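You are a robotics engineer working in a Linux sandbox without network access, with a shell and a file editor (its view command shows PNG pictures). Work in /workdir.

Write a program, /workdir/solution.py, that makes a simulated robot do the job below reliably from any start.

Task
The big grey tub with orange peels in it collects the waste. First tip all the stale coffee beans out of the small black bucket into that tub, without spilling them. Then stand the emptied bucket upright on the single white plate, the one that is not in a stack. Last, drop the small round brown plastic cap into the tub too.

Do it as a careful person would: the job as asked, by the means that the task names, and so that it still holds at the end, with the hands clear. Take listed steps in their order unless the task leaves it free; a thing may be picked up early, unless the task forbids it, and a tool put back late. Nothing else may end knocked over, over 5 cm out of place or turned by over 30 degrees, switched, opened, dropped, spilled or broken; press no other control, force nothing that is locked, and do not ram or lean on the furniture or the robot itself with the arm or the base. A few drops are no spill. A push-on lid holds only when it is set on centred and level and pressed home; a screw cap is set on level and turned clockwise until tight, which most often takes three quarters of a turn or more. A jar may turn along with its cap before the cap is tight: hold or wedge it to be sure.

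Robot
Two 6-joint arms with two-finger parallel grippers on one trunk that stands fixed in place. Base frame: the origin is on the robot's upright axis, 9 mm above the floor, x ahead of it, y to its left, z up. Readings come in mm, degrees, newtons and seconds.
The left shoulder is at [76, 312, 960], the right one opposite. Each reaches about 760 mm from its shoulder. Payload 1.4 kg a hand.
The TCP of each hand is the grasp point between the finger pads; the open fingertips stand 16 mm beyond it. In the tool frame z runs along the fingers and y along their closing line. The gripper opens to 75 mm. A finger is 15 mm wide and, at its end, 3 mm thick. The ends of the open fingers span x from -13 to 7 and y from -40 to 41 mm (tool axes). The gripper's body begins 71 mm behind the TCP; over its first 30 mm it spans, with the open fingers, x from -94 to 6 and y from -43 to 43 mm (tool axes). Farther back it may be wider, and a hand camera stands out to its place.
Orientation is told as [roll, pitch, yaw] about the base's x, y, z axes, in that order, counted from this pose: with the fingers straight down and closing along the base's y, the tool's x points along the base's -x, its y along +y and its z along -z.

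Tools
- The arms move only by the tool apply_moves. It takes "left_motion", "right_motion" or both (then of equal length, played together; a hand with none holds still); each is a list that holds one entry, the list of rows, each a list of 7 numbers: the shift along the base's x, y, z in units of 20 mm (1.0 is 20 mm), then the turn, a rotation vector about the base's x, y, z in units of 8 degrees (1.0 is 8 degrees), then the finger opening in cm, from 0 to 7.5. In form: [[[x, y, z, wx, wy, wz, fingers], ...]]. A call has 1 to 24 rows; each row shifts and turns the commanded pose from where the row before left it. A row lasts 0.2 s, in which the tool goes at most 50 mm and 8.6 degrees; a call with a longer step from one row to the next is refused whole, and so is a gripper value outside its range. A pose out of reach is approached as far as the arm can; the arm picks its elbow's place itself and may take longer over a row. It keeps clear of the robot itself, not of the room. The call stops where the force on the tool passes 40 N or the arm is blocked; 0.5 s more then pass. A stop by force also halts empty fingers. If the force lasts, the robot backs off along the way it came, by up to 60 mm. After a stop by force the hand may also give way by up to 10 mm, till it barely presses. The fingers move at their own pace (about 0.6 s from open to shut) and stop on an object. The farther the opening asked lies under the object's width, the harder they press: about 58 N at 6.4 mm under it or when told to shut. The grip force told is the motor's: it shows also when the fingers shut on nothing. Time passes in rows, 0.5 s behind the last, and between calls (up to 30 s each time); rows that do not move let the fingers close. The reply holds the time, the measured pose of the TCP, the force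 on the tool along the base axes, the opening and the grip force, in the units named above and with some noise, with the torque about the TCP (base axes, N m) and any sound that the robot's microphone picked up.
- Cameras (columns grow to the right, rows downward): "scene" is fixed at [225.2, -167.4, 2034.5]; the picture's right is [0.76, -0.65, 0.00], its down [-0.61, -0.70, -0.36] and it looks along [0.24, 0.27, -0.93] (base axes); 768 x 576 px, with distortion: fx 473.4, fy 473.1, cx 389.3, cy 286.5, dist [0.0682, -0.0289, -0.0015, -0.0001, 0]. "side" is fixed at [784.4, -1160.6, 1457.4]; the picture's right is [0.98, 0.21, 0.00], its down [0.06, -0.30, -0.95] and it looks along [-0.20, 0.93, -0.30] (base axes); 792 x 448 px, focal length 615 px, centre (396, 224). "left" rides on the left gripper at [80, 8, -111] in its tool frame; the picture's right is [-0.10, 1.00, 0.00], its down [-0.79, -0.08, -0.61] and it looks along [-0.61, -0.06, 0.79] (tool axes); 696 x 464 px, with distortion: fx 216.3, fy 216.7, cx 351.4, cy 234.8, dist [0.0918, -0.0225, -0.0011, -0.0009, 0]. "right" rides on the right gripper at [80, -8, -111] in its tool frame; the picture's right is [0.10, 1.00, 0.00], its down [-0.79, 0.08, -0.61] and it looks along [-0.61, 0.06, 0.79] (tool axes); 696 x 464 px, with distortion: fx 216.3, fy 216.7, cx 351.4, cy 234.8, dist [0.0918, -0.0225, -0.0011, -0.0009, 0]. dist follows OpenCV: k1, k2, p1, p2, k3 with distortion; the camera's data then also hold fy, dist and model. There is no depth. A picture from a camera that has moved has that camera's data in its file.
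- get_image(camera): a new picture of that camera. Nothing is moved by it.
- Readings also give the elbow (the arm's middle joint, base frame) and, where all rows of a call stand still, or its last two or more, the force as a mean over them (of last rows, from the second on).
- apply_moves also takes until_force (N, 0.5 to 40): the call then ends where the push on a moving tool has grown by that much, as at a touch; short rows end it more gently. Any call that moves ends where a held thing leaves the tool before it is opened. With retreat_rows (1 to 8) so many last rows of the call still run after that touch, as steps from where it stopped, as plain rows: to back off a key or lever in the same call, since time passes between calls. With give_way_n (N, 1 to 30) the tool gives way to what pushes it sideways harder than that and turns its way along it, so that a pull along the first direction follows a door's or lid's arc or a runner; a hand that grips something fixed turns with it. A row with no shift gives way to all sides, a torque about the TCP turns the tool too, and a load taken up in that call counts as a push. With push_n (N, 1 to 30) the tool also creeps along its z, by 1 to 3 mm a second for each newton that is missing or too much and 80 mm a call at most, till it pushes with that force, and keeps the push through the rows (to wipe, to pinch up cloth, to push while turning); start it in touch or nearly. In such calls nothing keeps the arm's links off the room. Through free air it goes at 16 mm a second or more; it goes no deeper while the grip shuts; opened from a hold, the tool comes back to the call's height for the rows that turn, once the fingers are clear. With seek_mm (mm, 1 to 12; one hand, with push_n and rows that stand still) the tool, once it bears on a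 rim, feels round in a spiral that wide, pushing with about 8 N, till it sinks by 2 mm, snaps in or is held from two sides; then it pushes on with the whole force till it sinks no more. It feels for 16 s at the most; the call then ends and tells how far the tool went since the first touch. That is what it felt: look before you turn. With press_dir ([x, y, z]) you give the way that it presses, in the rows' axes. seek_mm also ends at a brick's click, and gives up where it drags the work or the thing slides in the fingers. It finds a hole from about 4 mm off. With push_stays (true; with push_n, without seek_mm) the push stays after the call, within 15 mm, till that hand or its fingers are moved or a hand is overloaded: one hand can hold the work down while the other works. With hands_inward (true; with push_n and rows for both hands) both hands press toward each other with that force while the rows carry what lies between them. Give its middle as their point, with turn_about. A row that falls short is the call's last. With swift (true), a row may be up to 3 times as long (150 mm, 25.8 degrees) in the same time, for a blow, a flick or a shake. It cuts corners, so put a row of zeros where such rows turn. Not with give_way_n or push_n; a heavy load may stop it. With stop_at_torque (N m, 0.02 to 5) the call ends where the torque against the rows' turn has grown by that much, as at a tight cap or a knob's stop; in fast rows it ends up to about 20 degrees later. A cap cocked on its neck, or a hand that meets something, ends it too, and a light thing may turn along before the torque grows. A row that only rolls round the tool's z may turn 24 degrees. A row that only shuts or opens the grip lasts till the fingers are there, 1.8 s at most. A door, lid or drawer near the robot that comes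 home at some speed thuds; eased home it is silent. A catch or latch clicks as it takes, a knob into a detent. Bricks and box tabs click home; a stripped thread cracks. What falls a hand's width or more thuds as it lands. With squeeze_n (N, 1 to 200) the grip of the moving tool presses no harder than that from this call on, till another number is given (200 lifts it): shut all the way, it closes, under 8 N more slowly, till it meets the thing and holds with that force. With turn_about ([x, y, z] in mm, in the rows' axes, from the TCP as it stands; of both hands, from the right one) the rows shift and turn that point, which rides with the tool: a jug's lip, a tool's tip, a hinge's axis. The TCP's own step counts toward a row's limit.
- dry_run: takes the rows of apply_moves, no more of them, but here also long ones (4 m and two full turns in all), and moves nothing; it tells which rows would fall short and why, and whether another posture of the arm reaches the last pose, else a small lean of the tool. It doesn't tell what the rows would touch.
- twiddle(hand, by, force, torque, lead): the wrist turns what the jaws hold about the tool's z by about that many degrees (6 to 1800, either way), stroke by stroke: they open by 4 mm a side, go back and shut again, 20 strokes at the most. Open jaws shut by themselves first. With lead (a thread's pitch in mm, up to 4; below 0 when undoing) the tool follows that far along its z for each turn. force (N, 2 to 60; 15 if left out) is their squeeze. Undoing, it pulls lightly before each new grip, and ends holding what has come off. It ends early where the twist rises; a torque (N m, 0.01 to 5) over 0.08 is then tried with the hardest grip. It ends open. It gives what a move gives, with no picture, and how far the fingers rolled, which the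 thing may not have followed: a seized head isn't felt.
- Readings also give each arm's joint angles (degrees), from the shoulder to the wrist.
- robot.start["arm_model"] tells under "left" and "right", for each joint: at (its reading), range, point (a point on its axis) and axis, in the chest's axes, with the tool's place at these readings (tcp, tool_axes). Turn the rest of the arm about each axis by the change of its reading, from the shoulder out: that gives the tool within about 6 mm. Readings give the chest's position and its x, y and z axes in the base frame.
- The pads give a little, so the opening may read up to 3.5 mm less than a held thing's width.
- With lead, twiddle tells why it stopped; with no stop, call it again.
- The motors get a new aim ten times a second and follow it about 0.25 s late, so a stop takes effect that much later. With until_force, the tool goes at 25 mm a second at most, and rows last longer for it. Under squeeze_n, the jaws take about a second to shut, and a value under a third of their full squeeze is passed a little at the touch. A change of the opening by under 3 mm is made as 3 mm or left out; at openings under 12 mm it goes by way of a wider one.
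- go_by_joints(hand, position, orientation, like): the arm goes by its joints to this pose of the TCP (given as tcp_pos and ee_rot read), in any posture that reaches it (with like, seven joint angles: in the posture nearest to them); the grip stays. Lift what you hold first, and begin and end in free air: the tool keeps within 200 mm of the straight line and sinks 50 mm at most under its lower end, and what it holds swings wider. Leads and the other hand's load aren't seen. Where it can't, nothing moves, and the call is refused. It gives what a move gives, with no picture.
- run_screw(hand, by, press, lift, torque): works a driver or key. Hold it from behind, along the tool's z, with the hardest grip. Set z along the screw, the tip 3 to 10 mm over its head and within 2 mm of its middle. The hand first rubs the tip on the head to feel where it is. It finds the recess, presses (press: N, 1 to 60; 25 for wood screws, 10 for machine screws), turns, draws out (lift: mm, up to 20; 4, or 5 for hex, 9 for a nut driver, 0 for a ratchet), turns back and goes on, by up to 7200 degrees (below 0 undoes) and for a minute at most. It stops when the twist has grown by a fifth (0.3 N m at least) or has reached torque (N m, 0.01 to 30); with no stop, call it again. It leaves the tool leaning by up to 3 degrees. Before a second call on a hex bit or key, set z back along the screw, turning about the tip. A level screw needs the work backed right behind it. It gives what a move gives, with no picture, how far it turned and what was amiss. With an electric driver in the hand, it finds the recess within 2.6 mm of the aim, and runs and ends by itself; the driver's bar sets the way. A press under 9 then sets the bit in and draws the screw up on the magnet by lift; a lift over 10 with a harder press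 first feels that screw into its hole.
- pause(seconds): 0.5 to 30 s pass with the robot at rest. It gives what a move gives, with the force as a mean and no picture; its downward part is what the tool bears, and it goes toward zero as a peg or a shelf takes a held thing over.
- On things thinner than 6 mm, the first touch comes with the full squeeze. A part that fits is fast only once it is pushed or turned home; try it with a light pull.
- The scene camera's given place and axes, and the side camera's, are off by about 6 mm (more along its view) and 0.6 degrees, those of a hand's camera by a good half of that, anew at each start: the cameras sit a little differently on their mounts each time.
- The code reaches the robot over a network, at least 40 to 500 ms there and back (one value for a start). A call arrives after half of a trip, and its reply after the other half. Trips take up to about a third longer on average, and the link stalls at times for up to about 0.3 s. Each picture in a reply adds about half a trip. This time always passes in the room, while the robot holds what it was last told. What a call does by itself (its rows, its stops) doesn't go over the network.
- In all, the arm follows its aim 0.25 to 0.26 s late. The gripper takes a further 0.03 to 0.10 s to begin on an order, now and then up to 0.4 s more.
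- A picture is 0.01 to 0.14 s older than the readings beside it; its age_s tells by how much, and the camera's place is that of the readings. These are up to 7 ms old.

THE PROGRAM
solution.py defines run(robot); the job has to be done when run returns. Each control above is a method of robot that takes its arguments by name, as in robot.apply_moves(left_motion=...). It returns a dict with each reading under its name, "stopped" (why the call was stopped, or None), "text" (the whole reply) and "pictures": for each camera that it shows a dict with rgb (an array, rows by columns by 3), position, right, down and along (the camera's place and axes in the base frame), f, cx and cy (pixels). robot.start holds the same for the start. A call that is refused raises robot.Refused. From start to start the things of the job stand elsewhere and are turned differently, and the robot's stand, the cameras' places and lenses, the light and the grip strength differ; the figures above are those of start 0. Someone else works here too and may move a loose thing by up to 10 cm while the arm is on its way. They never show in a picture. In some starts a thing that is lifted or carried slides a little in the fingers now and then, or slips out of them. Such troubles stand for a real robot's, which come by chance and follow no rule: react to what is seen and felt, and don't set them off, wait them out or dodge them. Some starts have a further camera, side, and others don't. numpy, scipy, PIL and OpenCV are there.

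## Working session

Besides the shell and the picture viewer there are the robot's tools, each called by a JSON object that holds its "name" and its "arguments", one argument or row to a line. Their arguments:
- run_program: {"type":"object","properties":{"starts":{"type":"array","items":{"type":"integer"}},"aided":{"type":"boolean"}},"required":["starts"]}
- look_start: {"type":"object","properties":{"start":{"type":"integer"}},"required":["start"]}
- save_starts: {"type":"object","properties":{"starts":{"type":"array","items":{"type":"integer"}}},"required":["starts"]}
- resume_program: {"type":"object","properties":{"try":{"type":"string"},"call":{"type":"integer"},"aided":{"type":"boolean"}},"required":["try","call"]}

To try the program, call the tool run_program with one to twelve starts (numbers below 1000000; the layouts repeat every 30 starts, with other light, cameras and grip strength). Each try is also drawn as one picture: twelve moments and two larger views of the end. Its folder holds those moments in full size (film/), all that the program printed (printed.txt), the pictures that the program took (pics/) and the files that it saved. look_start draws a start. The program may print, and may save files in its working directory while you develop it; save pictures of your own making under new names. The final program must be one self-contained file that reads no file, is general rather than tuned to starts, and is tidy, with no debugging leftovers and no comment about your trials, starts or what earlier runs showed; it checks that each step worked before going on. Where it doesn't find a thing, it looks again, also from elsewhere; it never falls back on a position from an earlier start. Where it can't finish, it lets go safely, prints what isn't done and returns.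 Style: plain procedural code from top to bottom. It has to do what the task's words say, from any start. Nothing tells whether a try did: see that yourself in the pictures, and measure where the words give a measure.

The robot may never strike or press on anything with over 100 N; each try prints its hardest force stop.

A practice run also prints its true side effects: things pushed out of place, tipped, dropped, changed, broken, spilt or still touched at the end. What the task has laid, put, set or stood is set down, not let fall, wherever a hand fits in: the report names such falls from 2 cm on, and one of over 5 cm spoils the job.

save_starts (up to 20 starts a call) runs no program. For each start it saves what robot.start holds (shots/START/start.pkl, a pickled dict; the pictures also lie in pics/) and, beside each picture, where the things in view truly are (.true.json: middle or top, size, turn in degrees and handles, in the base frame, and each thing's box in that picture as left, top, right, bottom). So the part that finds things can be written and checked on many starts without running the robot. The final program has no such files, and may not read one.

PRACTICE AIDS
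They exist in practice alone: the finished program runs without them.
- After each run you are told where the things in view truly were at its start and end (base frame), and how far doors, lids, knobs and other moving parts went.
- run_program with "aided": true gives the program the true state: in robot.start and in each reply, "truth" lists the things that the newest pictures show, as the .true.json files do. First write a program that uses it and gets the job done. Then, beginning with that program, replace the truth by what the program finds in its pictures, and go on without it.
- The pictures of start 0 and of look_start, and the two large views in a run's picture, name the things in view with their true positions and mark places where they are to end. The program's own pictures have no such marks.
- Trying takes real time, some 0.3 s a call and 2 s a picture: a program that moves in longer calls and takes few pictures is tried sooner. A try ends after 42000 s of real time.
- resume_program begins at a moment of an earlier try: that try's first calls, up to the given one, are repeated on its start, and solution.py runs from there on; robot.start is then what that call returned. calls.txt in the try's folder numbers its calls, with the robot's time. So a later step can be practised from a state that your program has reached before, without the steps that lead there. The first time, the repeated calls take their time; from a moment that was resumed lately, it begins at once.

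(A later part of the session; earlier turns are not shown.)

```bash
cd /workdir && sed -n 1,400p solution.py
```

```text
"""Tip the beans from the bucket into the tub, stand the bucket on the plate, drop the cap into the tub.

The left arm pours and drops the cap; the right arm stands the bucket on the plate. The bucket is
wider than the gripper, so a hand pinches the wall of its collar. Lengths are in mm, angles in degrees.
"""
from contextlib import suppress
from itertools import product
from types import SimpleNamespace

import cv2
import numpy as np
from scipy.spatial.transform import Rotation

UP = np.array([0.0, 0.0, 1.0])
FINGERS_DOWN = np.diag([-1.0, 1.0, -1.0])
ARM_BASE = {"left": np.array([60.0, 300.0, 960.0]), "right": np.array([60.0, -300.0, 960.0])}
UPPER_ARM, FOREARM = 264.0, 252.3

# The worktop's nominal height only seeds the search; each hand measures it with its own camera.
WORKTOP = 880.0
BUCKET_RADIUS, BUCKET_HEIGHT = 71.0, 118.0
# The tilt of the bucket when it lies on its side, and the height of its rim's middle then.
FALLEN_TILT, FALLEN_HEIGHT = 75.0, 73.0
TUB_HALF, TUB_HEIGHT = np.array([230.0, 180.0]), 160.0
PLATE_HALF, PLATE_HEIGHT, PLATE_FLOOR = np.array([98.0, 93.0]), 22.0, 8.0
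CAP_RADIUS, CAP_HEIGHT = 19.5, 18.0

# Round things: each wall from (radius, height) to (radius, height), and the radii of the top's edges.
BUCKET = {"walls": (((71.0, -2.0), (70.6, -39.3)), ((58.5, -40.0), (44.0, -117.0))), "top": (70.2, 65.3)}
CAP = {"walls": (((18.8, -1.0), (18.8, -17.5)),), "top": (18.3,)}

ATTEMPTS_PER_STEP = 6
OPEN_FOR_WALL, OPEN_FOR_CAP, OPEN_FOR_COLLAR = 44.0, 68.0, 75.0
# How far the middle of the gripped cap's top lies ahead of the TCP.
CAP_AHEAD = 4.0
# Headings of a hand at the bucket, counted from the arm's line to it, the best first.
SWINGS = (-15, -25, -5, -35, 5, -45, 15)
# Wrist pitch, yaw and roll that swing the bucket under the hand till its mouth faces down.
TIPPING = ((-10, 10, -30), (-15, 20, -60), (-10, 30, -88), (0, 38, -103), (18, 50, -104), (36, 60, -104))


class Trouble(Exception):
    """A step that cannot be carried out."""


# ---------------------------------------------------------------- geometry

def turn(axes, degrees):
    return Rotation.from_euler(axes, degrees, degrees=True).as_matrix()


def spin(vector):
    return Rotation.from_rotvec(vector, degrees=True).as_matrix()


def unit(v):
    return v / (np.linalg.norm(v, axis=-1, keepdims=True) + 1e-9)


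def apart(a, b):
    """Distance as seen from above."""
    return np.linalg.norm(np.asarray(a)[..., :2] - np.asarray(b)[..., :2], axis=-1)


def bearing(v):
    return np.degrees(np.arctan2(v[1], v[0]))


def tilt_of(axes):
    return np.degrees(np.arccos(np.clip(axes[2, 2], -1, 1)))


def ring(count):
    """Unit vectors round a level circle."""
    angle = np.arange(count) * 2 * np.pi / count
    return np.stack([np.cos(angle), np.sin(angle), np.zeros(count)], axis=1)


def project(picture, points):
    """Pixels at which a camera sees these points."""
    rel = np.asarray(points, float) - picture["position"]
    depth = np.maximum(rel @ picture["along"], 1.0)
    x, y = rel @ picture["right"] / depth, rel @ picture["down"] / depth
    k1, k2, p1, p2, _ = picture.get("dist", np.zeros(5))
    r2 = np.minimum(x * x + y * y, 4.0)
    gain = 1 + k1 * r2 + k2 * r2 * r2
    u = x * gain + 2 * p1 * x * y + p2 * (r2 + 2 * x * x)
    v = y * gain + 2 * p2 * x * y + p1 * (r2 + 2 * y * y)
    return np.stack([picture["cx"] + picture["f"] * u,
                     picture["cy"] + picture.get("fy", picture["f"]) * v], axis=-1)


# ---------------------------------------------------------------- the scene camera

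def top_view(picture, height, step):
    """The picture redrawn on a level plane: colours, the plane's points, and which of them are in view."""
    x, y = np.meshgrid(np.arange(200, 1050, step), np.arange(-700, 800, step), indexing="ij")
    points = np.stack([x, y, np.full(x.shape, height)], axis=-1)
    pixels = project(picture, points).astype(np.float32)
    rgb = cv2.remap(picture["rgb"].astype(np.float32), pixels, None, cv2.INTER_LINEAR,
                    borderMode=cv2.BORDER_REPLICATE)
    return rgb, points, in_view(picture, pixels)


def in_view(picture, pixels):
    rows, columns = picture["rgb"].shape[:2]
    return np.all((pixels > 2) & (pixels < [columns - 3, rows - 3]), axis=-1)


def sight_line(picture, points, height):
    """Where the camera's lines of sight to these points pass this height."""
    sight = picture["position"] - points
    return points + sight * (height - points[..., 2:]) / sight[..., 2:]


def lightness(rgb):
    return np.log(rgb.astype(np.float32).mean(axis=2) + 20)


def edge_field(image, blur, faint):
    """Direction in which the image rises, of length near 1 on any edge that is more than faint."""
    field = np.stack(np.gradient(cv2.GaussianBlur(image, (0, 0), blur)), axis=-1)
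    return field / np.sqrt((field ** 2).sum(axis=-1, keepdims=True) + faint ** 2)


def correlate(image, offsets, weights):
    """At each pixel, the weighted mean of the image over these offsets."""
    cells = np.round(offsets).astype(int)
    reach = np.abs(cells).max()
    kernel = np.zeros((2 * reach + 1, 2 * reach + 1), np.float32)
    np.add.at(kernel, tuple((cells + reach).T), weights / len(cells))
    return cv2.filter2D(image.astype(np.float32), -1, kernel, borderType=cv2.BORDER_CONSTANT)


def round_match(field, offsets):
    """How well each pixel is the middle of a round outline that is brighter outside than inside."""
    normals = unit(offsets)
    return sum(correlate(field[..., i], offsets, normals[:, i]) for i in range(2))


def disc_mean(image, radius):
    kernel = cv2.getStructuringElement(cv2.MORPH_ELLIPSE, (2 * int(radius) + 1,) * 2).astype(np.float32)
    return cv2.filter2D(image.astype(np.float32), -1, kernel / kernel.sum())


def peak(score, points, near=None):
    """The best score and its place, within the distance that a thing may have been moved from near."""
    if near is not None:
        score = score * (apart(points, near) < 135)
    cell = np.unravel_index(np.argmax(score), score.shape)
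    return float(score[cell]), points[cell]


def balanced(rgb):
    """Colours with the camera's cast taken out."""
    lit = rgb[(rgb.mean(axis=2) > 40) & (rgb.max(axis=2) < 240)].astype(np.float32)
    return rgb / np.median(lit / lit.mean(axis=1, keepdims=True), axis=0)


def warmth(rgb):
    """0 for grey, rising toward 1 for brown and orange."""
    red, _, blue = np.moveaxis(cv2.GaussianBlur(balanced(rgb), (0, 0), 0.8), 2, 0)
    return (red - blue) / (red + blue + 30)


def find_bucket(picture, floor, near=None):
    """Middle of the rim of the upright bucket that stands at this height."""
    rgb, points, seen = top_view(picture, floor + BUCKET_HEIGHT, 2.0)
    field = edge_field(lightness(rgb), 1.0, 0.04) * seen[..., None]
    circle = ring(180)[:, :2]
    outline = sum(round_match(field, circle * radius / 2.0) for radius in (BUCKET_RADIUS, BUCKET_RADIUS - 7)) / 2
    grey = rgb.mean(axis=2)
    inside, around = disc_mean(grey, 25), correlate(grey, circle * 48, np.ones(len(circle)))
    score, place = peak(outline * (inside < 0.7 * around), points, near)
    return place if score > (0.58 if near is None else 0.4) else None


def find_plate(picture, floor, near, bucket):
    """Middle of the white plate whose outline has its true size on the worktop, as no stack's top has."""
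    rgb, points, seen = top_view(picture, floor + PLATE_HEIGHT, 2.0)
    if bucket is not None:
        for height in bucket[2] - np.array([0, 20, 40]):
            seen &= apart(sight_line(picture, points, height), bucket) > BUCKET_RADIUS + 8
    field = edge_field(lightness(rgb), 1.0, 0.05) * seen[..., None]
    oval = ring(240) * [*PLATE_HALF / 2.0, 0]
    outline = np.max([-round_match(field, (oval @ turn("z", yaw))[:, :2]) for yaw in range(0, 180, 20)], axis=0)
    score, place = peak(outline, points, near)
    return place if score > 0.3 else None


def find_tub(picture, floor):
    """Middle of the rim and yaw of the bluish grey tub that has orange peel on its floor."""
    rgb, points, seen = top_view(picture, floor + 20, 3.0)
    orange = (warmth(rgb) > 0.5) & (rgb[..., 0] > 100) & seen
    peel = points[cv2.morphologyEx(orange.astype(np.uint8), cv2.MORPH_OPEN, np.ones((3, 3), np.uint8)) > 0]
    if len(peel) < 100:
        return None
    peel = peel[apart(peel, np.median(peel, axis=0)) < 190][:, :2]
    rgb, points, seen = top_view(picture, floor + TUB_HEIGHT, 3.0)
    shade = edge_field(lightness(rgb), 0.8, 0.04) * seen[..., None]
    tint = edge_field(np.minimum(warmth(rgb), 0.06), 0.8, 0.006) * seen[..., None]
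    run_along = np.linspace(-0.9, 0.9, 100)
    best_score, best = 0.25, None
    for yaw in np.arange(-90, 90, 1.5):
        axes = turn("z", yaw)[:2, :2].T
        low, high = np.percentile(peel @ axes.T, [4, 96], axis=0)
        middles = points[..., :2] @ axes.T
        holds_peel = np.all((middles > high - TUB_HALF + 75) & (middles < low + TUB_HALF - 75), axis=-1)
        if not holds_peel.any():
            continue
        outline = 0
        for i, sign in ((0, 1), (0, -1), (1, 1), (1, -1)):
            outward = sign * axes[i].astype(np.float32)
            side = outward * (TUB_HALF[i] - 1) + np.outer(run_along, axes[1 - i]) * TUB_HALF[1 - i]
            brighter, warmer = shade @ outward, tint @ outward
            evidence = np.maximum(np.maximum(brighter, -0.8 * brighter), warmer) ** 3
            # The far side counts less, since a shelf's edge may hide it and pass for it.
            outline = outline + correlate(evidence, side / 3.0, np.full(100, 0.25 - 0.17 * outward[0]))
        score, place = peak(cv2.GaussianBlur(outline, (0, 0), 1.0) * holds_peel, points)
        if score > best_score:
            best_score, best = score, {"rim": place, "yaw": yaw}
    return best


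def tub_gap(tub, points):
    """How far points lie outside the tub's rim as seen from above; negative inside it."""
    beyond = np.abs((points - tub["rim"]) @ turn("z", tub["yaw"]))[..., :2] - TUB_HALF
    return np.linalg.norm(np.maximum(beyond, 0), axis=-1) + np.minimum(beyond.max(axis=-1), 0)


def find_cap(picture, floor, tub):
    """Middle of the small brown spot outside the tub."""
    rgb, points, seen = top_view(picture, floor + 0.7 * CAP_HEIGHT, 2.0)
    warm = warmth(rgb) * seen * (tub_gap(tub, sight_line(picture, points, floor + TUB_HEIGHT)) > 0)
    around = correlate(np.maximum(warm, 0), ring(60)[:, :2] * (CAP_RADIUS + 10) / 2.0, np.ones(60))
    score, place = peak(disc_mean(warm, CAP_RADIUS / 2.0) - 2 * around, points)
    return place if score > 0.12 else None


def speckled_area(picture, tub):
    """Square millimetres of the tub's floor that are covered by small dark specks."""
    rgb, points, seen = top_view(picture, WORKTOP + 5, 2.0)
    specks = cv2.morphologyEx(cv2.GaussianBlur(lightness(rgb), (0, 0), 0.8), cv2.MORPH_BLACKHAT, np.ones((15, 15)))
    peel = cv2.dilate(((warmth(rgb) > 0.4) & (rgb[..., 0] > 100)).astype(np.uint8), np.ones((9, 9), np.uint8))
    return 4.0 * np.sum((specks > 0.2) & (peel == 0) & (tub_gap(tub, points) < -75) & seen)


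def find_glasses(picture, floor):
    """Points at which there is green glass."""
    rgb, points, seen = top_view(picture, floor + 70, 4.0)
    red, green, blue = np.moveaxis(cv2.GaussianBlur(balanced(rgb), (0, 0), 1.5), 2, 0)
    tinted = ((green - red) / (green + red + 30) > 0.03) & (green > blue) & seen
    return points[cv2.morphologyEx(tinted.astype(np.uint8), cv2.MORPH_OPEN, np.ones((4, 4), np.uint8)) > 0]


# ---------------------------------------------------------------- fitting outlines in space

def visible_edges(shape, eye):
    """Points on the visible edges of a round thing, with each edge's direction and its way outward.

    The thing's origin is the middle of its top; eye is the camera's place in the thing's axes.
    """
    radial = ring(72)
    tangent = np.cross(UP, radial)
    edges = []
    for index, ((r_top, z_top), (r_foot, z_foot)) in enumerate(shape["walls"]):
        r_eye = r_top + (eye[2] - z_top) * (r_top - r_foot) / (z_top - z_foot)
        facing = radial @ eye > r_eye
        circles = [(r_foot, z_foot, facing)]
        if index == 0:
            circles += [(r, 0.0, (facing & (r == shape["top"][0])) | (eye[2] > 8)) for r in shape["top"]]
        edges += [np.stack([radial * r + z * UP, tangent, radial], axis=1)[shown] for r, z, shown in circles]
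        for side in (-1, 1):
            out = turn("z", bearing(eye) + side * np.degrees(np.arccos(min(r_eye / np.hypot(*eye[:2]), 1))))[:, 0]
            top, foot = out * r_top + z_top * UP, out * r_foot + z_foot * UP
            edges.append([[point, unit(top - foot), out] for point in np.linspace(top, foot, 14)[1:-1]])
    edges = np.concatenate(edges)
    points, (r_brim, z_brim) = edges[:, 0], shape["walls"][0][1]
    share = (z_brim - points[:, 2]) / (eye[2] - points[:, 2] + 1e-9)
    under_brim = (points[:, 2] < z_brim) & (eye[2] > z_brim)
    return edges[~(under_brim & (apart(points + share[:, None] * (eye - points), UP) < r_brim))]


def clear_of_gripper(picture, tcp, axes, opening):
    """Mask of the pixels in a hand's picture that show neither its fingers nor its body."""
    mask = np.zeros(picture["rgb"].shape[:2], np.uint8)
    mask[3:-3, 3:-3] = 1
    parts = [[(x, y, z) for x in (-94, 7) for y in (-45, 45) for z in (-58, -110)]]
    for side in (-1, 1):
        corners = ((7, -1, 17), (7, 5, 17), (-7, -1, 17), (8, -1, -62), (8, 26, -62), (8, 26, -48), (-90, -1, -55))
        parts.append([(x, side * (opening / 2 + y), z) for x, y, z in corners])
    for part in parts:
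        pixels = project(picture, tcp + np.array(part) @ axes.T).astype(np.int32)
        cv2.fillConvexPoly(mask, cv2.convexHull(pixels), 0)
    return cv2.erode(mask, np.ones((5, 5), np.uint8)) > 0


def fit_outline(picture, field, usable, shape, top, axes, spread, tilt_spread):
    """Pose of a round thing whose edges best match the picture's, searched round a guess.

    Returns the middle of its top, its axes and the match from 0 to 1.
    """
    directions = ring(24)[:, :2].astype(np.float32)
    rising = np.moveaxis(field @ directions.T, 2, 0)
    evidence = np.maximum(rising, -0.9 * rising) ** 5 * usable
    last_pixel = np.array(usable.shape[::-1]) - 1
    rng = np.random.default_rng(0)
    scale = np.array([spread] * 3 + [tilt_spread] * 2)
    poses = rng.normal(size=(6000, 5))
    for blur in (5.0, 3.0, 1.6, 0.8):
        square = np.ones((2 * int(blur) + 1,) * 2)
        widened = [cv2.dilate(cv2.GaussianBlur(image, (0, 0), 0.5 + blur / 4), square) for image in evidence]
        maps = np.stack([cv2.GaussianBlur(image, (0, 0), blur) for image in widened])
        for _ in range(5):
            tops = top + poses[:, :3] * spread
            turns = axes @ spin(np.pad(poses[:, 3:] * tilt_spread, ((0, 0), (0, 1))))
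            middle, middle_axes = tops.mean(axis=0), turns.mean(axis=0)
            edges = visible_edges(shape, (picture["position"] - middle) @ middle_axes)
            points, runs, outs = np.moveaxis(edges @ middle_axes.T, 1, 0)
            pixels = project(picture, middle + points)
            normal = (project(picture, middle + points + runs) - pixels)[:, ::-1] * [1, -1]
            normal *= np.sign(((project(picture, middle + points + outs) - pixels) * normal).sum(axis=1))[:, None]
            bins = np.argmax(normal[:, ::-1] @ directions.T, axis=1)
            pixels = project(picture, tops[:, None] + edges[:, 0] @ turns.transpose(0, 2, 1))
            u, v = np.moveaxis(np.clip(np.round(pixels), 0, last_pixel).astype(int), 2, 0)
            shown = usable[v, u]
            match = (maps[bins, v, u] * shown).sum(axis=1) / np.maximum(shown.sum(axis=1), 0.7 * len(edges))
            order = np.argsort(0.002 * (poses ** 2).sum(axis=1) - match)[:60]
            best = poses[order]
            poses = np.vstack([best, rng.choice(best, 700) + rng.multivariate_normal(
                np.zeros(5), 0.3 * np.cov(best.T) + np.diag((0.15 * blur / scale) ** 2), 700)])
    return tops[order[:20]].mean(axis=0), turns[order[0]], match[order[0]]


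def find_fallen_bucket(picture, near):
    """Middle of the rim and axes of the bucket, if it lies on its side about there."""
    field = edge_field(lightness(picture["rgb"]), 0.8, 0.03)
    usable = np.ones(field.shape[:2], bool)
    guess = np.append(near[:2], WORKTOP + FALLEN_HEIGHT)
    fits = [fit_outline(picture, field, usable, BUCKET, guess, stance, 50, 10)
            for stance in (np.eye(3), *spin(FALLEN_TILT * ring(9)))]
    rim, stance, match = max(fits, key=lambda fit: fit[2])
    if match < 0.48 or abs(tilt_of(stance) - FALLEN_TILT) > 16:
        return None
    return sight_line(picture, rim, guess[2]), stance


# ---------------------------------------------------------------- planning
# A pose is the TCP's place and a matrix whose columns are the tool's axes.

def leaning(heading, lean):
    """Tool axes with the fingers raised by lean from straight down toward a heading."""
    return turn("z", heading) @ turn("y", -lean) @ FINGERS_DOWN


def wrist_axes(azimuth, pitch, yaw, roll):
    return leaning(azimuth, 90 + pitch) @ turn("x", -yaw) @ turn("z", roll)


def posture(hand, tcp, axes):
    """The arm's azimuth, the places of its first wrist joint and its elbow, and whether the joints allow this pose."""
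    wrist = tcp - axes @ [44, 0, 166] - ARM_BASE[hand]
    azimuth = bearing(wrist)
    forward, sideways, upward = axes[:, 2] @ turn("z", azimuth)
    pitch, yaw = bearing([forward, upward]), np.degrees(np.arcsin(sideways))
    roll = bearing(axes[:, 0] @ wrist_axes(azimuth, pitch, yaw, 0))
    joint = np.array([np.hypot(*wrist[:2]) - 20, wrist[2]]) - 74 * unit(np.array([forward, upward]))
    span = np.linalg.norm(joint)
    corner = np.degrees(np.arccos(np.clip((FOREARM ** 2 + span ** 2 - UPPER_ARM ** 2) / (2 * FOREARM * span), -1, 1)))
    slope = bearing(joint) - corner
    allowed = 150 < span < 511 and abs(slope - 13.8 - pitch) < 80 and abs(yaw) < 75 and abs(roll) < 106
    forearm = [joint[0] + 20, 0, joint[1]] - np.outer([0, FOREARM], turn("y", -slope)[:, 0])
    return azimuth, ARM_BASE[hand] + forearm @ turn("z", azimuth).T, allowed


def reachable(hand, poses):
    """Whether the arm can take these poses, with the command raised to make up for its sag."""
    return all(posture(hand, tcp + 20 * UP, axes)[2] for tcp, axes in poses)


def hand_balls(hand, tcp, axes, opening):
    """Middles and radii of balls that cover the camera, the wrist, the fingers and the end of the forearm."""
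    balls = [(80, 8 if hand == "left" else -8, -111, 25), (35, 0, -111, 14), (-44, 0, -125, 33), (-44, 0, -166, 36)]
    for x, y, z, radius in ((0, 1, 10, 5), (-10, 3, -20, 12), (-10, 8, -62, 17), (-78, 8, -65, 17)):
        balls += [(x, side * (opening / 2 + y), z, radius) for side in (-1, 1)]
    balls = np.array(balls)
    return np.vstack([tcp + balls[:, :3] @ axes.T, posture(hand, tcp, axes)[1][0]]), np.append(balls[:, 3], 45)


def clearance(job, hand, poses, opening, bucket=None):
    """Least room that a hand on its way through these poses leaves to the tub's wall, the glasses and a bucket."""
    stations = [hand_balls(hand, tcp, axes, opening) for tcp, axes in poses]
    middles = np.concatenate([np.linspace(a[0], b[0], 8) for a, b in zip(stations, stations[1:])]) - job.shift[hand]
    obstacles = [(np.abs(tub_gap(job.tub, middles) + 20) - 20, TUB_HEIGHT), (glass_gap(job, middles), 90)]
    if bucket is not None:
        obstacles.append((apart(middles, bucket) - BUCKET_RADIUS, BUCKET_HEIGHT + 10))
    gaps = [np.maximum(gap, middles[..., 2] - WORKTOP - height) for gap, height in obstacles]
    return np.min(gaps - stations[0][1])
```

```bash
cd /workdir && sed -n 400,800p solution.py
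```

```text
def glass_gap(job, points):
    return apart(points[..., None, :], job.glasses[::4]).min(axis=-1, initial=1000.0)


def perch(hand, azimuth):
    """A drawn-in pose above all that stands on the worktop."""
    return ARM_BASE[hand] + turn("z", azimuth) @ [280, 0, 200], leaning(azimuth, 48)


def lookout(hand):
    """A high pose from which a hand's camera overlooks the worktop below the fingers."""
    azimuth, heading = (-25, -35) if hand == "left" else (20, 28)
    return ARM_BASE[hand] + turn("z", azimuth) @ [350, 0, 200], leaning(heading, 42)


def raised(pose, back, up):
    """The pose lifted and drawn back against its heading."""
    tcp, axes = pose
    return tcp + up * UP + back * unit(np.cross(UP, axes[:, 1])), axes


def wall_grip(rim, heading, lean, stance=np.eye(3)):
    """Pose that pinches the collar's right side, short of the ledge inside it and with the palm off the rim."""
    sin, cos = np.sin(np.radians(lean)), np.cos(np.radians(lean))
    tip_depth = min(27.0, 71 * cos - 7)
    offset = [0.5 * tip_depth * sin / cos - 13, -65, 6 * sin + 16 * cos - tip_depth]
    return rim + stance @ turn("z", heading) @ offset, stance @ leaning(heading, lean)


def wall_way(rim, heading, lean, stance=np.eye(3)):
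    """Poses down to a wall grip. The first three have the bucket in view, which from high up takes a small lean."""
    extra = max(lean - 54, 0)
    grip = wall_grip(rim, heading, lean, stance)
    return [raised(wall_grip(rim, heading, lean - extra), 85 + 5 * extra, 125),
            *(raised(grip, back, up) for back, up in ((27, 58), (20, 22), (2, 22), (0, 15), (0, 0)))]


def plan_wall_grip(job, hand, bucket):
    """Heading and least lean with which a hand gets at the bucket; None if there is none."""
    rim = bucket + job.shift[hand]
    leans = (54, 57, 60, 63, 66, 69, 72, 75) if hand == "left" else (45, 50, 54, 57, 60, 63, 66, 69, 72, 75)
    for room, lean, swing in product((22, 10, 0), leans, SWINGS):
        heading = bearing(rim - ARM_BASE[hand]) + swing
        way = wall_way(rim, heading, lean)
        if reachable(hand, way) and clearance(job, hand, way, OPEN_FOR_WALL) > room:
            return heading, lean
    return None


def bucket_points(pose, hold):
    """Points on the rim, the collar's lower edge and the foot of the held bucket."""
    (tcp, axes), (rim, bucket_axes) = pose, hold
    own = np.vstack([ring(24) * radius + height * UP for wall in BUCKET["walls"] for radius, height in wall])
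    return tcp + (rim + own @ bucket_axes.T) @ axes.T


def place_under(rim, stance):
    """Where the bucket's rim would be if it stood on the worktop under its middle."""
    return np.append((rim - stance[:, 2] * BUCKET_HEIGHT / 2)[:2], WORKTOP + BUCKET_HEIGHT)


def plan_standing(job, hand, place):
    """Pose in which the held bucket stands with its rim at this place, as upright as can be; None if there is none."""
    rim = place + job.shift[hand]
    sideways = [0, 1, 0]
    upright = Rotation.align_vectors([job.plumb[hand], sideways], [job.hold[1][:, 2], sideways],
                                     [1000, 1])[0].as_matrix()
    for tilt, room, swing in product((0, 4, 8, 12, 18), (22, 8), SWINGS):
        stance = turn("z", bearing(rim - ARM_BASE[hand]) + swing) @ turn("y", -tilt)
        pose = rim + BUCKET_HEIGHT * (stance[:, 2] - UP) - stance @ upright @ job.hold[0], stance @ upright
        way = [raised(pose, 80, 125), raised(pose, 25, 50), pose]
        if reachable(hand, way) and clearance(job, hand, way, OPEN_FOR_WALL) > room:
            return pose
    return None


def carried(hand, pose, hold, height):
    """The pose raised till the bucket's foot is at this height, tilted and drawn back as far as the reach asks."""
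    tcp, axes = pose
    inward = unit((ARM_BASE[hand] - tcp) * [1, 1, 0])
    for give in range(0, 60, 3):
        tilted = spin(-min(give, 24) * unit(axes[:, 1] * [1, 1, 0])) @ axes
        rise = height - bucket_points((tcp, tilted), hold)[:, 2].min()
        pose = tcp + rise * UP + 3 * max(give - 24, 0) * inward, tilted
        if reachable(hand, [raised(pose, 0, 10)]):
            break
    return pose


def places_between(origin, *others):
    """Places in the triangle between three things, and so surely on the worktop."""
    shares = np.array([s for s in product(np.arange(0, 0.9, 0.04), repeat=2) if sum(s) <= 1])
    return origin + shares @ (np.array(others) - origin) * [1, 1, 0]


def clear_places(job, taker):
    """Places on the worktop with room for the bucket; first those near it and as near the next hand as need be."""
    places = places_between(job.bucket, job.plate, job.cap)
    clear = ((tub_gap(job.tub, places) > BUCKET_RADIUS + 30) & (glass_gap(job, places) > BUCKET_RADIUS + 35)
             & (apart(places, job.plate) > 168) & (apart(places, job.cap) > 86))
    cost = np.maximum(apart(places, ARM_BASE[taker]), 600) + 0.2 * apart(places, job.bucket)
    return places[clear][np.argsort(cost[clear])]


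def free_place(job, giver, taker):
    """A place where one hand can stand the bucket for the next."""
    for place in clear_places(job, taker):
        pose = plan_standing(job, giver, place)
        if pose is not None and tilt_of(pose[1] @ job.hold[1]) < 9:
            return place
    return job.bucket


def collar_way(rim, stance, across, lean):
    """Poses down to a grip from rim to underside of a fallen bucket's collar, heading this far right of its axis."""
    axis, extra = stance[:, 2], max(lean - 57, 0)
    slope = spin((tilt_of(stance) - 90) * unit(np.cross(UP, axis)))
    view, axes = (slope @ leaning(bearing(axis) - across, angle) for angle in (lean - extra, lean))
    grip = rim - 20 * axis - 65 * unit(axes[:, 0] - axes[:, 0] @ axis * axis), axes
    return [raised((grip[0], view), 110 + 3 * extra, 100), raised(grip, 40, 55), raised(grip, 10, 28), grip]


def plan_collar_grip(job):
    """Hand, angle across the bucket's axis and lean with which the fallen bucket can be gripped."""
    rim, stance = job.fallen
    for room, across, lean, hand in product((18, 8), (90, 82, 98, 74, 106), range(45, 81, 5), ARM_BASE):
        way = collar_way(rim + job.shift[hand], stance, across, lean)
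        if reachable(hand, way) and clearance(job, hand, way, OPEN_FOR_COLLAR) > room:
            return hand, across, lean
    raise Trouble("neither hand gets at the fallen bucket")


def plan_righting(job, hand):
    """The pose in which the grip across the collar holds the bucket upright on the worktop, and the way off it."""
    for place, swing in product([*clear_places(job, hand), job.bucket], (0, 15, -15, 30, 45)):
        rim = place + job.shift[hand]
        axes = leaning(bearing(rim - ARM_BASE[hand]) + swing, 90) @ turn("z", 90)
        way = [(rim - axes @ [aside, 0, back] + up * UP, axes)
               for aside, back, up in ((65, 0, -20), (98, 15, -20), (98, 60, 125))]
        if reachable(hand, way) and clearance(job, hand, way, OPEN_FOR_COLLAR) > 15:
            return way
    raise Trouble("there is no room to stand the fallen bucket up")


def tipping_pose(job, angles, beyond):
    """Pose with these wrist angles that keeps bucket and hand just above the rim, this far beyond the tub's middle."""
    rim = job.tub["rim"] + job.shift["left"]
    outward = unit((rim - ARM_BASE["left"]) * [1, 1, 0])
    azimuth = bearing(outward)
    for _ in range(12):
        axes = wrist_axes(azimuth, *angles)
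        tcp = rim + beyond * outward - axes @ job.hold[0]
        azimuth = (azimuth + posture("left", tcp, axes)[0]) / 2
    middles, radii = hand_balls("left", tcp, axes, 30)
    lowest = min((middles[:, 2] - radii).min(), bucket_points((tcp, axes), job.hold)[:, 2].min() + 15)
    return tcp + (rim[2] + 30 - lowest) * UP, axes


def plan_tipping(job):
    """Poses of the left hand that empty the bucket. The beans fly toward the robot, so it aims beyond the middle."""
    poses = []
    for angles, extra in zip(TIPPING, (30, 10, 0, 0, 0, 0)):
        options = (raised(tipping_pose(job, angles, beyond), 0, extra) for beyond in range(30, -181, -15))
        poses.append(next((pose for pose in options if reachable("left", [pose])), None))
        if poses[-1] is None:
            raise Trouble("the tub is out of reach for tipping")
    return poses


def plan_cap_way(job, hand, place, rooms=(22, 10, 0, -12)):
    """Poses from high above a place down to the grip round the cap there; None if there are none."""
    top = np.append(place[:2], WORKTOP + CAP_HEIGHT) + job.shift[hand]
    for room, lean, swing in product(rooms, range(20, 51, 5), sorted(range(45, -46, -15), key=abs)):
        heading = bearing(top - ARM_BASE[hand]) + swing
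        grip = raised((top, leaning(heading, lean)), CAP_AHEAD, 0)
        way = [(raised(grip, 30, 215)[0], leaning(heading, lean + 18)), raised(grip, 20, 55), grip]
        if reachable(hand, way) and clearance(job, hand, way, OPEN_FOR_CAP, job.bucket) > room:
            return way
    return None


def plan_cap_rest(job):
    """The right hand's way to the nearest place at which the left hand has room to take the cap."""
    places = places_between(job.cap, job.plate, job.tub["rim"] - [TUB_HALF[0] - 30, 0, 0])
    places = places[(tub_gap(job.tub, places) > 70) & (apart(places, job.plate) > 140)
                    & (apart(places, ARM_BASE["left"]) < 625)]
    for room, place in product((40, 25, 10), places[np.argsort(apart(places, job.cap))]):
        way = plan_cap_way(job, "left", place, [room]) and plan_cap_way(job, "right", place, [room])
        if way:
            return way
    raise Trouble("there is no clear place for the cap")


def plan_drop(job, hand):
    """Poses from above the tub to where the cap is let go, deep inside so that it cannot bounce out."""
    rim = job.tub["rim"] + job.shift[hand]
    outward = unit((rim - ARM_BASE[hand]) * [1, 1, 0])
    for inside, height, short in product((110, 70), range(-85, 160, 15), sorted(range(-60, 200, 20), key=abs)):
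        tcp = rim - short * outward + height * UP
        if tub_gap(job.tub, tcp - job.shift[hand]) > -inside:
            continue
        for lean in range(15, 86, 7):
            way = [(tcp + max(85 - height, 55) * UP, leaning(bearing(outward), max(lean + 12, 40))),
                   (tcp, leaning(bearing(outward), lean))]
            forearm = np.linspace(*posture(hand, *way[1])[1], 10) - job.shift[hand]
            above_rim = np.maximum(tub_gap(job.tub, forearm), forearm[:, 2] - job.tub["rim"][2]).min() > 65
            if above_rim and reachable(hand, way) and clearance(job, hand, way, OPEN_FOR_CAP) > 22:
                return way
    raise Trouble("the tub is out of reach for the cap")


# ---------------------------------------------------------------- moving

def pose_of(job, hand):
    return np.array(job.reading[hand + "_tcp_pos"]), turn("xyz", job.reading[hand + "_ee_rot"]) @ FINGERS_DOWN


def width_of(job, hand):
    return job.reading[hand + "_gripper_width"]


def over_tub(job, hand, margin):
    return job.tub is not None and tub_gap(job.tub, pose_of(job, hand)[0] - job.shift[hand]) < -margin


def at_full_stretch(job):
    return "out of reach" in job.reading["text"]


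def send(job, hand, steps, **options):
    """Play steps of shift and turn, up to the first that is out of reach; a call that is stopped is a trouble."""
    rows = [[*map(float, step[:3] / 20), *map(float, step[3:] / 8), job.opening[hand] / 10] for step in steps]
    for first in range(0, len(rows), 24):
        try:
            job.reading = job.robot.apply_moves(**{hand + "_motion": [rows[first:first + 24]]}, **options)
        except job.robot.Refused as refusal:
            raise Trouble(refusal) from refusal
        if job.reading["stopped"]:
            raise Trouble(job.reading["stopped"])
        if at_full_stretch(job):
            break


def nudge(job, hand, shifts):
    send(job, hand, [np.append(shift, np.zeros(3)) for shift in shifts])


def give_way(job, hand, excess):
    """Take back what was asked of a hand beyond the place at which it is held up, and end the step."""
    nudge(job, hand, [20 * unit(-excess)] * int(min(np.linalg.norm(excess), 120) / 20))
    raise Trouble(f"the {hand} hand is held up on its way")


def move(job, hand, poses, pace=28.0, turn_pace=6.5):
    """Go through poses. Steps count from the measured pose, so the arm's present sag is made up for."""
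    steps = []
    for (tcp, axes), (next_tcp, next_axes) in zip([pose_of(job, hand)] + poses, poses):
        shift, rotation = next_tcp - tcp, Rotation.from_matrix(next_axes @ axes.T).as_rotvec(degrees=True)
        count = int(max(np.linalg.norm(shift) / pace, np.linalg.norm(rotation) / turn_pace)) + 1
        steps += [np.append(shift, rotation) / count] * count
    send(job, hand, steps)
    miss = poses[-1][0] - pose_of(job, hand)[0]
    if np.linalg.norm(miss) > 60:
        give_way(job, hand, miss)


def settle(job, hand, pose, within=3.0, pace=12.0):
    """Go to a pose and work off what the soft joints leave."""
    pressed = np.zeros(3)
    for _ in range(5):
        move(job, hand, [pose], pace, 4)
        miss = pose[0] - pose_of(job, hand)[0]
        if np.linalg.norm(miss) < within:
            break
        if not at_full_stretch(job):
            pressed += miss
        if np.linalg.norm(pressed) > 65:
            give_way(job, hand, pressed)


def set_fingers(job, hand, opening, **options):
    job.opening[hand] = opening
    send(job, hand, [np.zeros(6)], **options)


def shake(job, hand):
    nudge(job, hand, np.outer([20, -20, 20, -20, 20, -20, 0, 0, 0], UP))


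def ease_down(job, hand, pose):
    """Lower the hand to a pose in small steps; the joints would overshoot on a long one."""
    for _ in range(10):
        miss = pose[0] - pose_of(job, hand)[0]
        if miss[2] > -2:
            break
        nudge(job, hand, [np.clip(0.6 * miss, -4, 4)])


def touch_down(job, hand, pose):
    """Lower the hand in small steps till it bears on something at about this pose, then take the pressure off."""
    move(job, hand, [raised(pose, 0, 24)], 8, 3)
    move(job, hand, [raised(pose, 0, 10)], 4, 3)
    stalls = 0
    for _ in range(18):
        before = pose_of(job, hand)[0]
        nudge(job, hand, [np.append((pose[0] - before)[:2] / 2, -4)])
        above = pose_of(job, hand)[0][2] - pose[0][2]
        stalls = stalls + 1 if before[2] - pose[0][2] - above < 1.5 else 0
        # Well above the expected height, a short stall is only the joints' friction.
        if stalls >= (2 if above < 7 else 5):
            break
    nudge(job, hand, [4 * stalls * UP])


def swing_to(job, hand, azimuth):
    """Poses that draw the arm in and swing it round to an azimuth."""
    now = posture(hand, *pose_of(job, hand))[0]
    return [perch(hand, a) for a in np.linspace(now, azimuth, 2 + int(abs(azimuth - now) / 25))]


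def reach_out(job, hand, pose):
    move(job, hand, swing_to(job, hand, posture(hand, *pose)[0]) + [pose])


def park(job, hand):
    """Take a hand up and out of the scene camera's view of the work."""
    tcp, axes = pose_of(job, hand)
    azimuth = 50 if hand == "left" else -50
    if np.linalg.norm(tcp - perch(hand, azimuth)[0]) < 30:
        return
    stretch = max(apart(tcp, ARM_BASE[hand]) - 245, 0)
    rise = WORKTOP + job.shift[hand][2] + TUB_HEIGHT + np.interp(stretch, (100, 200), (-20, 70)) - tcp[2]
    if rise > 25:
        back = min(stretch, (0.2 if over_tub(job, hand, 0) else 0.6) * rise)
        move(job, hand, [raised((tcp, axes), back, rise)], 20)
    move(job, hand, swing_to(job, hand, azimuth))


# ---------------------------------------------------------------- looking

def take_picture(job, camera):
    return job.robot.get_image(camera=camera)["pictures"][camera]


def find(job, picture, name):
    if name == "tub":
        return find_tub(picture, WORKTOP)
    if name == "bucket":
        return find_bucket(picture, WORKTOP)
    if name == "plate":
        return find_plate(picture, WORKTOP, job.plate, job.bucket)
    return job.tub and find_cap(picture, WORKTOP, job.tub)


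def note_things(job, picture, names):
    """Note where a picture shows the named things; returns the names of those that it does not show."""
    missing = []
    for name in names:
        found = find(job, picture, name)
        if found is None:
            missing.append(name)
        else:
            setattr(job, name, found)
    return missing


def look_from(job, hand, names):
    """Note where a hand's camera shows the named things; returns the names of those that it does not show."""
    tcp, axes = lookout(hand)
    reach_out(job, hand, (tcp, axes))
    picture = take_picture(job, hand)
    ahead = raised((tcp, axes), -300, WORKTOP + BUCKET_HEIGHT - tcp[2])[0]
    with suppress(Trouble):
        rim, stance = sight_bucket(job, hand, ahead if job.bucket is None else job.bucket, np.eye(3), 45, 2, 0.52)
        if tilt_of(stance) > 14:
            raise Trouble("the bucket does not stand upright")
        if "bucket" in names:
            job.bucket = np.append(rim[:2], WORKTOP + BUCKET_HEIGHT)
            names = [name for name in names if name != "bucket"]
        # The bucket serves as a landmark that sets the camera's axes right.
        fix = Rotation.align_vectors([job.bucket - picture["position"]], [rim - picture["position"]])[0]
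        picture = {**picture, **{axis: fix.apply(picture[axis]) for axis in ("right", "down", "along")}}
    park(job, hand)
    return note_things(job, picture, names)


def look_again(job, missing):
    """Look for things once more from above, then with each hand's camera."""
    missing = note_things(job, take_picture(job, "scene"), missing)
    for hand in ARM_BASE:
        if missing:
            missing = look_from(job, hand, missing)
    if missing:
        raise Trouble(f"the {missing[0]} is not to be seen")


def survey(job):
    """Find all things afresh and note which are hidden from above; returns the picture from there."""
    picture = take_picture(job, "scene")
    job.glasses = find_glasses(picture, WORKTOP)
```

```bash
cd /workdir && sed -n 800,1199p solution.py
```

```text
    job.glasses = find_glasses(picture, WORKTOP)
    job.unseen = note_things(job, picture, ["tub", "bucket", "plate", "cap"])
    if job.bucket is not None and (job.slipped or job.fallen or "bucket" in job.unseen):
        job.fallen, job.slipped = find_fallen_bucket(picture, job.bucket), False
    if job.fallen:
        job.bucket = place_under(*job.fallen)
        job.unseen = [name for name in job.unseen if name != "bucket"]
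    needed = [name for name in job.unseen if name in ("tub", "bucket") or getattr(job, name) is None]
    if needed:
        look_again(job, needed)
    return picture


def sight_bucket(job, hand, rim, axes, spread, tilt_spread, least_match):
    """The bucket's rim and axes as a hand's camera shows them, in the terms of that hand's readings."""
    picture = take_picture(job, hand)
    tcp, tool = pose_of(job, hand)
    usable = clear_of_gripper(picture, tcp, tool, width_of(job, hand))
    field = edge_field(lightness(picture["rgb"]), 1.2, 0.02)
    best_match, best = least_match, None
    for widen in (1, 1.6, 2.5):
        found, found_axes, match = fit_outline(picture, field, usable, BUCKET, rim, axes,
                                               spread * widen, tilt_spread * widen)
        grip = (tcp - found) @ found_axes
        wall_between_fingers = 55 < np.hypot(*grip[:2]) < 82 and abs(grip[2] + 10) < 35
        if match > best_match and (wall_between_fingers or job.load[hand] != "bucket"):
            best_match, best = match + 0.03, (found, found_axes)
        if best_match > 0.55:
            break
    if best is None:
        raise Trouble(f"the {hand} hand does not see the bucket where it should be")
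    return best


def sight_hold(job, hand):
    """Note the held bucket's rim and axes in the tool's frame; returns how far the fingertips reach below the rim."""
    if width_of(job, hand) < 1.5:
        raise Trouble("the bucket has left the fingers")
    tcp, axes = pose_of(job, hand)
    rim, bucket_axes = sight_bucket(job, hand, tcp + axes @ job.hold[0], axes @ job.hold[1], 8, 5, 0.22)
    job.hold = (rim - tcp) @ axes, axes.T @ bucket_axes
    return (job.hold[0] - [6, 0, 16]) @ job.hold[1][:, 2]


def sight_cap(job, hand, top, spread):
    """The middle of the cap's top as a hand's camera shows it, in the terms of that hand's readings."""
    picture = take_picture(job, hand)
    usable = clear_of_gripper(picture, *pose_of(job, hand), width_of(job, hand))
    field = edge_field(-np.minimum(warmth(picture["rgb"]), 0.3), 1.0, 0.03)
    for widen in (1, 2):
        found, _, match = fit_outline(picture, field, usable, CAP, top, np.eye(3), spread * widen, 3)
        if match > 0.13 and np.linalg.norm(found - top) < 4 * spread:
            return found
    raise Trouble(f"the {hand} hand does not see the cap where it should be")


# ---------------------------------------------------------------- handling the bucket

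def check_hold(job, hand, least_depth):
    depth = sight_hold(job, hand)
    if depth < least_depth:
        raise Trouble("the bucket has slid toward the fingertips")
    return depth


def compare_views(job, hand, rim):
    """Seen by both cameras, the standing bucket shows how a hand's readings are shifted against the scene."""
    seen = find_bucket(take_picture(job, "scene"), WORKTOP, job.bucket)
    if seen is not None:
        job.bucket = min(job.bucket, seen, key=lambda place: apart(place, rim))
    job.shift[hand] = np.clip(rim - job.bucket, -35, 35)


def approach_bucket(job, hand, heading, lean):
    """Bring the open fingers down astride the bucket's wall by the hand's camera; returns its rim and axes."""
    rim, axes = job.bucket + job.shift[hand], np.eye(3)
    job.opening[hand] = OPEN_FOR_WALL
    reach_out(job, hand, wall_way(rim, heading, lean)[0])
    for stage, spread, least_match in ((1, 22, 0.42), (2, 10, 0.38), (3, 6, 0.33)):
        expected = rim
        rim, axes = sight_bucket(job, hand, rim, axes, spread, 3.5, least_match)
        if apart(rim, expected) > 12 + 1.3 * spread:
            compare_views(job, hand, rim)
            raise Trouble("the bucket is no longer where it was")
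        # A slight tilt is an error of this hand's readings; a greater one means that the bucket is propped up.
        propped = tilt_of(axes) > 9
        way = wall_way(rim, heading, lean, axes if propped else np.eye(3))
        settle(job, hand, way[stage], 9, 15)
    settle(job, hand, way[-2], 7, 15)
    ease_down(job, hand, way[-1])
    if not propped:
        job.plumb[hand] = axes[:, 2] @ turn("z", heading)
    return rim, axes


def pick_bucket(job, hand):
    """Pinch the bucket's wall and lift it a little; returns the depth of the pinch."""
    plan = plan_wall_grip(job, hand, job.bucket)
    if plan is None:
        raise Trouble(f"the {hand} hand does not get at the bucket")
    rim, axes = approach_bucket(job, hand, *plan)
    compare_views(job, hand, rim)
    set_fingers(job, hand, 0, squeeze_n=200)
    if not 1.5 < width_of(job, hand) < 18:
        raise Trouble("the fingers do not shut cleanly on the bucket's wall")
    tcp, tool = job.pickup = pose_of(job, hand)
    job.load[hand], job.hold = "bucket", ((rim - tcp) @ tool, tool.T @ axes)
    settle(job, hand, carried(hand, job.pickup, job.hold, rim[2] - BUCKET_HEIGHT + 25), 10, 8)
    return check_hold(job, hand, 12)


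def standing_pose(job, hand, place):
    """Pose that stands the held bucket at a place. It can always go back the way it was picked up."""
    pose = plan_standing(job, hand, place)
    if pose is None and apart(place, job.bucket) > 1:
        raise Trouble(f"the {hand} hand does not reach the bucket's place")
    return pose or job.pickup


def hover(job, hand, place):
    """Carry the bucket at its present height to above a place, then down to just over it."""
    pose = standing_pose(job, hand, place)
    low = place[2] + job.shift[hand][2] - BUCKET_HEIGHT + 40
    high = max(bucket_points(pose_of(job, hand), job.hold)[:, 2].min(), low + 10)
    way = [carried(hand, pose, job.hold, height) for height in np.arange(high, low, -60)]
    move(job, hand, [carried(hand, pose_of(job, hand), job.hold, high)] + way, 18, 4)
    settle(job, hand, carried(hand, pose, job.hold, low), 6)


def stand_bucket(job, hand, place):
    """Set the hovering bucket down, let go and draw back. The soft arm slides it a little forward as it bears."""
    touch_down(job, hand, raised(standing_pose(job, hand, place), 3, 0))
    set_fingers(job, hand, 34)
    job.load[hand], job.bucket = None, place
    pose = pose_of(job, hand)
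    move(job, hand, [raised(pose, 22, 60), raised(pose, 85, 135)], 15)


def set_aside(job, hand, taker):
    """Stand the held bucket on the worktop, within reach of the hand that takes it next."""
    place = free_place(job, hand, taker)
    hover(job, hand, place)
    stand_bucket(job, hand, place)


def fetch_bucket(job, hand):
    """Pick up the bucket; where it stands too far off for a deep pinch, it is first brought nearer."""
    other = "right" if hand == "left" else "left"
    lean, other_lean = ((plan_wall_grip(job, h, job.bucket) or (0, 90))[1] for h in (hand, other))
    bringer = other if other_lean < lean - 5 else hand
    if lean > (64 if bringer == other else 67):
        pick_bucket(job, bringer)
        set_aside(job, bringer, hand)
        park(job, bringer)
        survey(job)
    return pick_bucket(job, hand)


def right_bucket(job):
    """Grip the bucket that has fallen on its side across its collar, and stand it up again."""
    hand, across, lean = plan_collar_grip(job)
    rim, stance = job.fallen[0] + job.shift[hand], job.fallen[1]
    job.opening[hand] = OPEN_FOR_COLLAR
    reach_out(job, hand, collar_way(rim, stance, across, lean)[0])
    for stage, spread, least_match in ((1, 22, 0.45), (2, 10, 0.33)):
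        rim, stance = sight_bucket(job, hand, rim, stance, spread, 3.5, least_match)
        way = collar_way(rim, stance, across, lean)
        settle(job, hand, way[stage], 6)
    job.shift[hand] = np.clip(rim - job.fallen[0], -35, 35)
    standing, *way_off = plan_righting(job, hand)
    touch_down(job, hand, way[-1])
    set_fingers(job, hand, 0, squeeze_n=200)
    if not 33 < width_of(job, hand) < 46:
        raise Trouble("the fingers do not shut cleanly on the bucket's collar")
    job.load[hand] = "collar"
    move(job, hand, [raised(pose_of(job, hand), 15, 45), raised(standing, 0, 45)], 10, 3)
    touch_down(job, hand, standing)
    set_fingers(job, hand, OPEN_FOR_COLLAR)
    job.load[hand] = None
    move(job, hand, way_off, 12)


# ---------------------------------------------------------------- handling the cap

def check_cap_held(job, hand):
    if not 12 < width_of(job, hand) < 46:
        raise Trouble("the cap is not in the fingers")


def pick_cap(job, hand):
    """Grip the cap gently and lift it above the tub's rim."""
    way = plan_cap_way(job, hand, job.cap)
    if way is None:
        raise Trouble(f"the {hand} hand does not get at the cap")
    job.opening[hand] = OPEN_FOR_CAP
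    reach_out(job, hand, way[0])
    for spread, back, up in ((12, 20, 55), (6, 0, 30)):
        settle(job, hand, raised(way[2], back, up), 6, 20)
        top = raised(way[2], -CAP_AHEAD, 0)[0]
        miss = sight_cap(job, hand, top, spread) - top
        way = [(tcp + miss, axes) for tcp, axes in way]
    touch_down(job, hand, way[2])
    set_fingers(job, hand, 0, squeeze_n=20)
    check_cap_held(job, hand)
    job.load[hand], job.cap_way = "cap", way
    for pose in way[1::-1]:
        move(job, hand, [pose], 20)
        check_cap_held(job, hand)


def release_cap(job, hand):
    """Open the fingers, and shake them till they shut on nothing: the light cap can cling to a pad."""
    for _ in range(4):
        if width_of(job, hand) < 8:
            break
        set_fingers(job, hand, OPEN_FOR_CAP)
        shake(job, hand)
        job.reading = job.robot.pause(seconds=3)
        set_fingers(job, hand, 0)
    else:
        raise Trouble("the cap does not leave the fingers")
    set_fingers(job, hand, OPEN_FOR_WALL)
    job.load[hand], job.cap_dropped = None, over_tub(job, hand, 0)


def lay_cap(job, hand, way):
    """Set the cap down on the worktop and lift the fingers off it."""
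    move(job, hand, way[:2], 15)
    touch_down(job, hand, way[2])
    set_fingers(job, hand, OPEN_FOR_CAP)
    settle(job, hand, raised(pose_of(job, hand), 0, 35), 8)
    release_cap(job, hand)


def fetch_cap(job):
    """Pick up the cap with the left hand; where that has no room for it, the right hand first lays it clear."""
    if plan_cap_way(job, "left", job.cap, [0]) is None and plan_cap_way(job, "right", job.cap):
        way = plan_cap_rest(job)
        pick_cap(job, "right")
        lay_cap(job, "right", way)
        park(job, "right")
        look_again(job, ["cap"])
    pick_cap(job, "left")


# ---------------------------------------------------------------- the job

def tip_beans(job):
    """Empty the bucket over the tub and stand it where the right hand can take it."""
    least_depth = np.clip(fetch_bucket(job, "left") - 8, 12, 19)
    height = job.tub["rim"][2] + job.shift["left"][2] + 40
    lifted = pose_of(job, "left")
    move(job, "left", [carried("left", lifted, job.hold, h) for h in (height - 110, height - 55, height)], 20, 4)
    check_hold(job, "left", least_depth)
    note_things(job, take_picture(job, "scene"), ["tub"])
    move(job, "left", plan_tipping(job)[:1], 20, 4)
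    check_hold(job, "left", least_depth)
    upright, *tilted = plan_tipping(job)
    way_back = [upright]
    try:
        for pose in tilted:
            move(job, "left", [pose], 10, 2.5)
            way_back.insert(0, raised(pose, 0, 10))
        shake(job, "left")
        job.tipped = tilt_of(pose_of(job, "left")[1] @ job.hold[1]) > 120
    finally:
        move(job, "left", way_back, 20, 5)
    settle(job, "left", upright, 10, 20)
    sight_hold(job, "left")
    note_things(job, take_picture(job, "scene"), ["plate", "cap"])
    set_aside(job, "left", "right")


def bucket_to_plate(job):
    """Stand the bucket on the plate, once the scene camera shows it hovering over the plate's middle."""
    fetch_bucket(job, "right")
    place = np.append(job.plate[:2], WORKTOP + PLATE_FLOOR + BUCKET_HEIGHT)
    for _ in range(3):
        hover(job, "right", place)
        sight_hold(job, "right")
        picture = take_picture(job, "scene")
        tcp, axes = pose_of(job, "right")
        rim = tcp + axes @ job.hold[0] - job.shift["right"]
        seen_rim = find_bucket(picture, rim[2] - BUCKET_HEIGHT, rim)
        if seen_rim is not None and apart(seen_rim, rim) < 45:
            job.shift["right"] += rim - seen_rim
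        seen_plate = find_plate(picture, WORKTOP, job.plate, rim)
        if seen_plate is not None:
            job.plate, place[:2] = seen_plate, seen_plate[:2]
        if apart(place, rim) < 15:
            break
    stand_bucket(job, "right", place)


def drop_cap(job):
    """Carry the cap into the tub and let it go there."""
    fetch_cap(job)
    note_things(job, take_picture(job, "scene"), ["tub"])
    above, inside = plan_drop(job, "left")
    move(job, "left", [above], 22)
    move(job, "left", [inside], 14)
    release_cap(job, "left")
    move(job, "left", [above])


def let_go(job, hand):
    """Last resort for a hand that is still loaded: lower it where it is till it bears, and open it."""
    with suppress(Trouble):
        send(job, hand, [np.append(-10 * UP, np.zeros(3))] * 24, until_force=20)
    with suppress(Trouble):
        set_fingers(job, hand, min(width_of(job, hand) + 30, 75))
        park(job, hand)


def clear_hands(job):
    """Put down what is held, open both hands and take them out of the way."""
    for hand in ARM_BASE:
        holding = width_of(job, hand) > 1.5
        if job.load[hand] == "bucket" and holding:
            set_aside(job, hand, hand)
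        elif job.load[hand] == "bucket":
            tcp, axes = pose_of(job, hand)
            job.bucket, job.slipped = place_under(tcp + axes @ job.hold[0], axes @ job.hold[1]), True
        elif job.load[hand] == "collar" and holding:
            let_go(job, hand)
        elif job.load[hand] == "cap" and holding and not over_tub(job, hand, 50):
            lay_cap(job, hand, job.cap_way)
        elif job.load[hand] == "cap":
            release_cap(job, hand)
        job.load[hand] = None
        if job.opening[hand] < 30:
            set_fingers(job, hand, np.clip(width_of(job, hand) + 25, OPEN_FOR_WALL, 75))
        park(job, hand)


def steps_done(job):
    """How many of the three steps hold, as seen with the hands out of the way."""
    picture = survey(job)
    specks = speckled_area(picture, job.tub)
    if job.bare_tub is None:
        job.bare_tub = specks
    job.beans_seen |= job.tipped and specks > job.bare_tub + 1500
    if not job.beans_seen:
        return 0
    if job.fallen:
        return 1
    # The bucket may hide the plate that it stands on.
    if "plate" in job.unseen and apart(job.plate, job.bucket) > 35:
        look_again(job, ["plate"])
    on_plate = find_bucket(picture, WORKTOP + PLATE_FLOOR, job.plate)
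    if on_plate is None or apart(on_plate, job.plate) > (35 if job.cap_dropped else 18):
        return 1
    if "cap" in job.unseen and job.cap_dropped:
        return 3
    if "cap" in job.unseen:
        look_again(job, ["cap"])
    return 2


def take_stock(job):
    """Clear the hands and count the steps that hold; None if that fails time and again."""
    for _ in range(4):
        try:
            clear_hands(job)
            return steps_done(job)
        except Trouble as trouble:
            print("Setback:", trouble)
    return None


def run(robot):
    job = SimpleNamespace(
        robot=robot, reading=robot.start,
        # For each hand: the opening asked of it, what it holds, and its readings' shift and tilt against the scene.
        opening=dict.fromkeys(ARM_BASE, OPEN_FOR_WALL), load=dict.fromkeys(ARM_BASE),
        shift={hand: np.zeros(3) for hand in ARM_BASE}, plumb=dict.fromkeys(ARM_BASE, UP),
        # How the bucket sits in the fingers, and the poses in which bucket and cap were picked up.
        hold=None, pickup=None, cap_way=None,
        # Whether the bucket has just left the fingers, and its rim and axes while it lies on its side.
        slipped=False, fallen=None,
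        # Where the things were last seen, and what has been achieved.
        tub=None, bucket=None, plate=None, cap=None, glasses=None, unseen=[],
        bare_tub=None, tipped=False, beans_seen=False, cap_dropped=False)
    steps = (tip_beans, bucket_to_plate, drop_cap)
    open_points = ("the beans are not in the tub", "the bucket is not on the plate", "the cap is not in the tub")
    done, attempts = 0, [0, 0, 0]
    while (stock := take_stock(job)) is not None:
        done = stock
        if done == len(steps) or attempts[done] == ATTEMPTS_PER_STEP:
            break
        attempts[done] += 1
        step = right_bucket if job.fallen else steps[done]
        try:
            step(job)
        except Trouble as trouble:
            print("Setback:", trouble)
    for hand in ARM_BASE:
        if job.load[hand]:
            let_go(job, hand)
    print("Not done: " + "; ".join(open_points[done:]) if done < len(steps) else "Done.")
```

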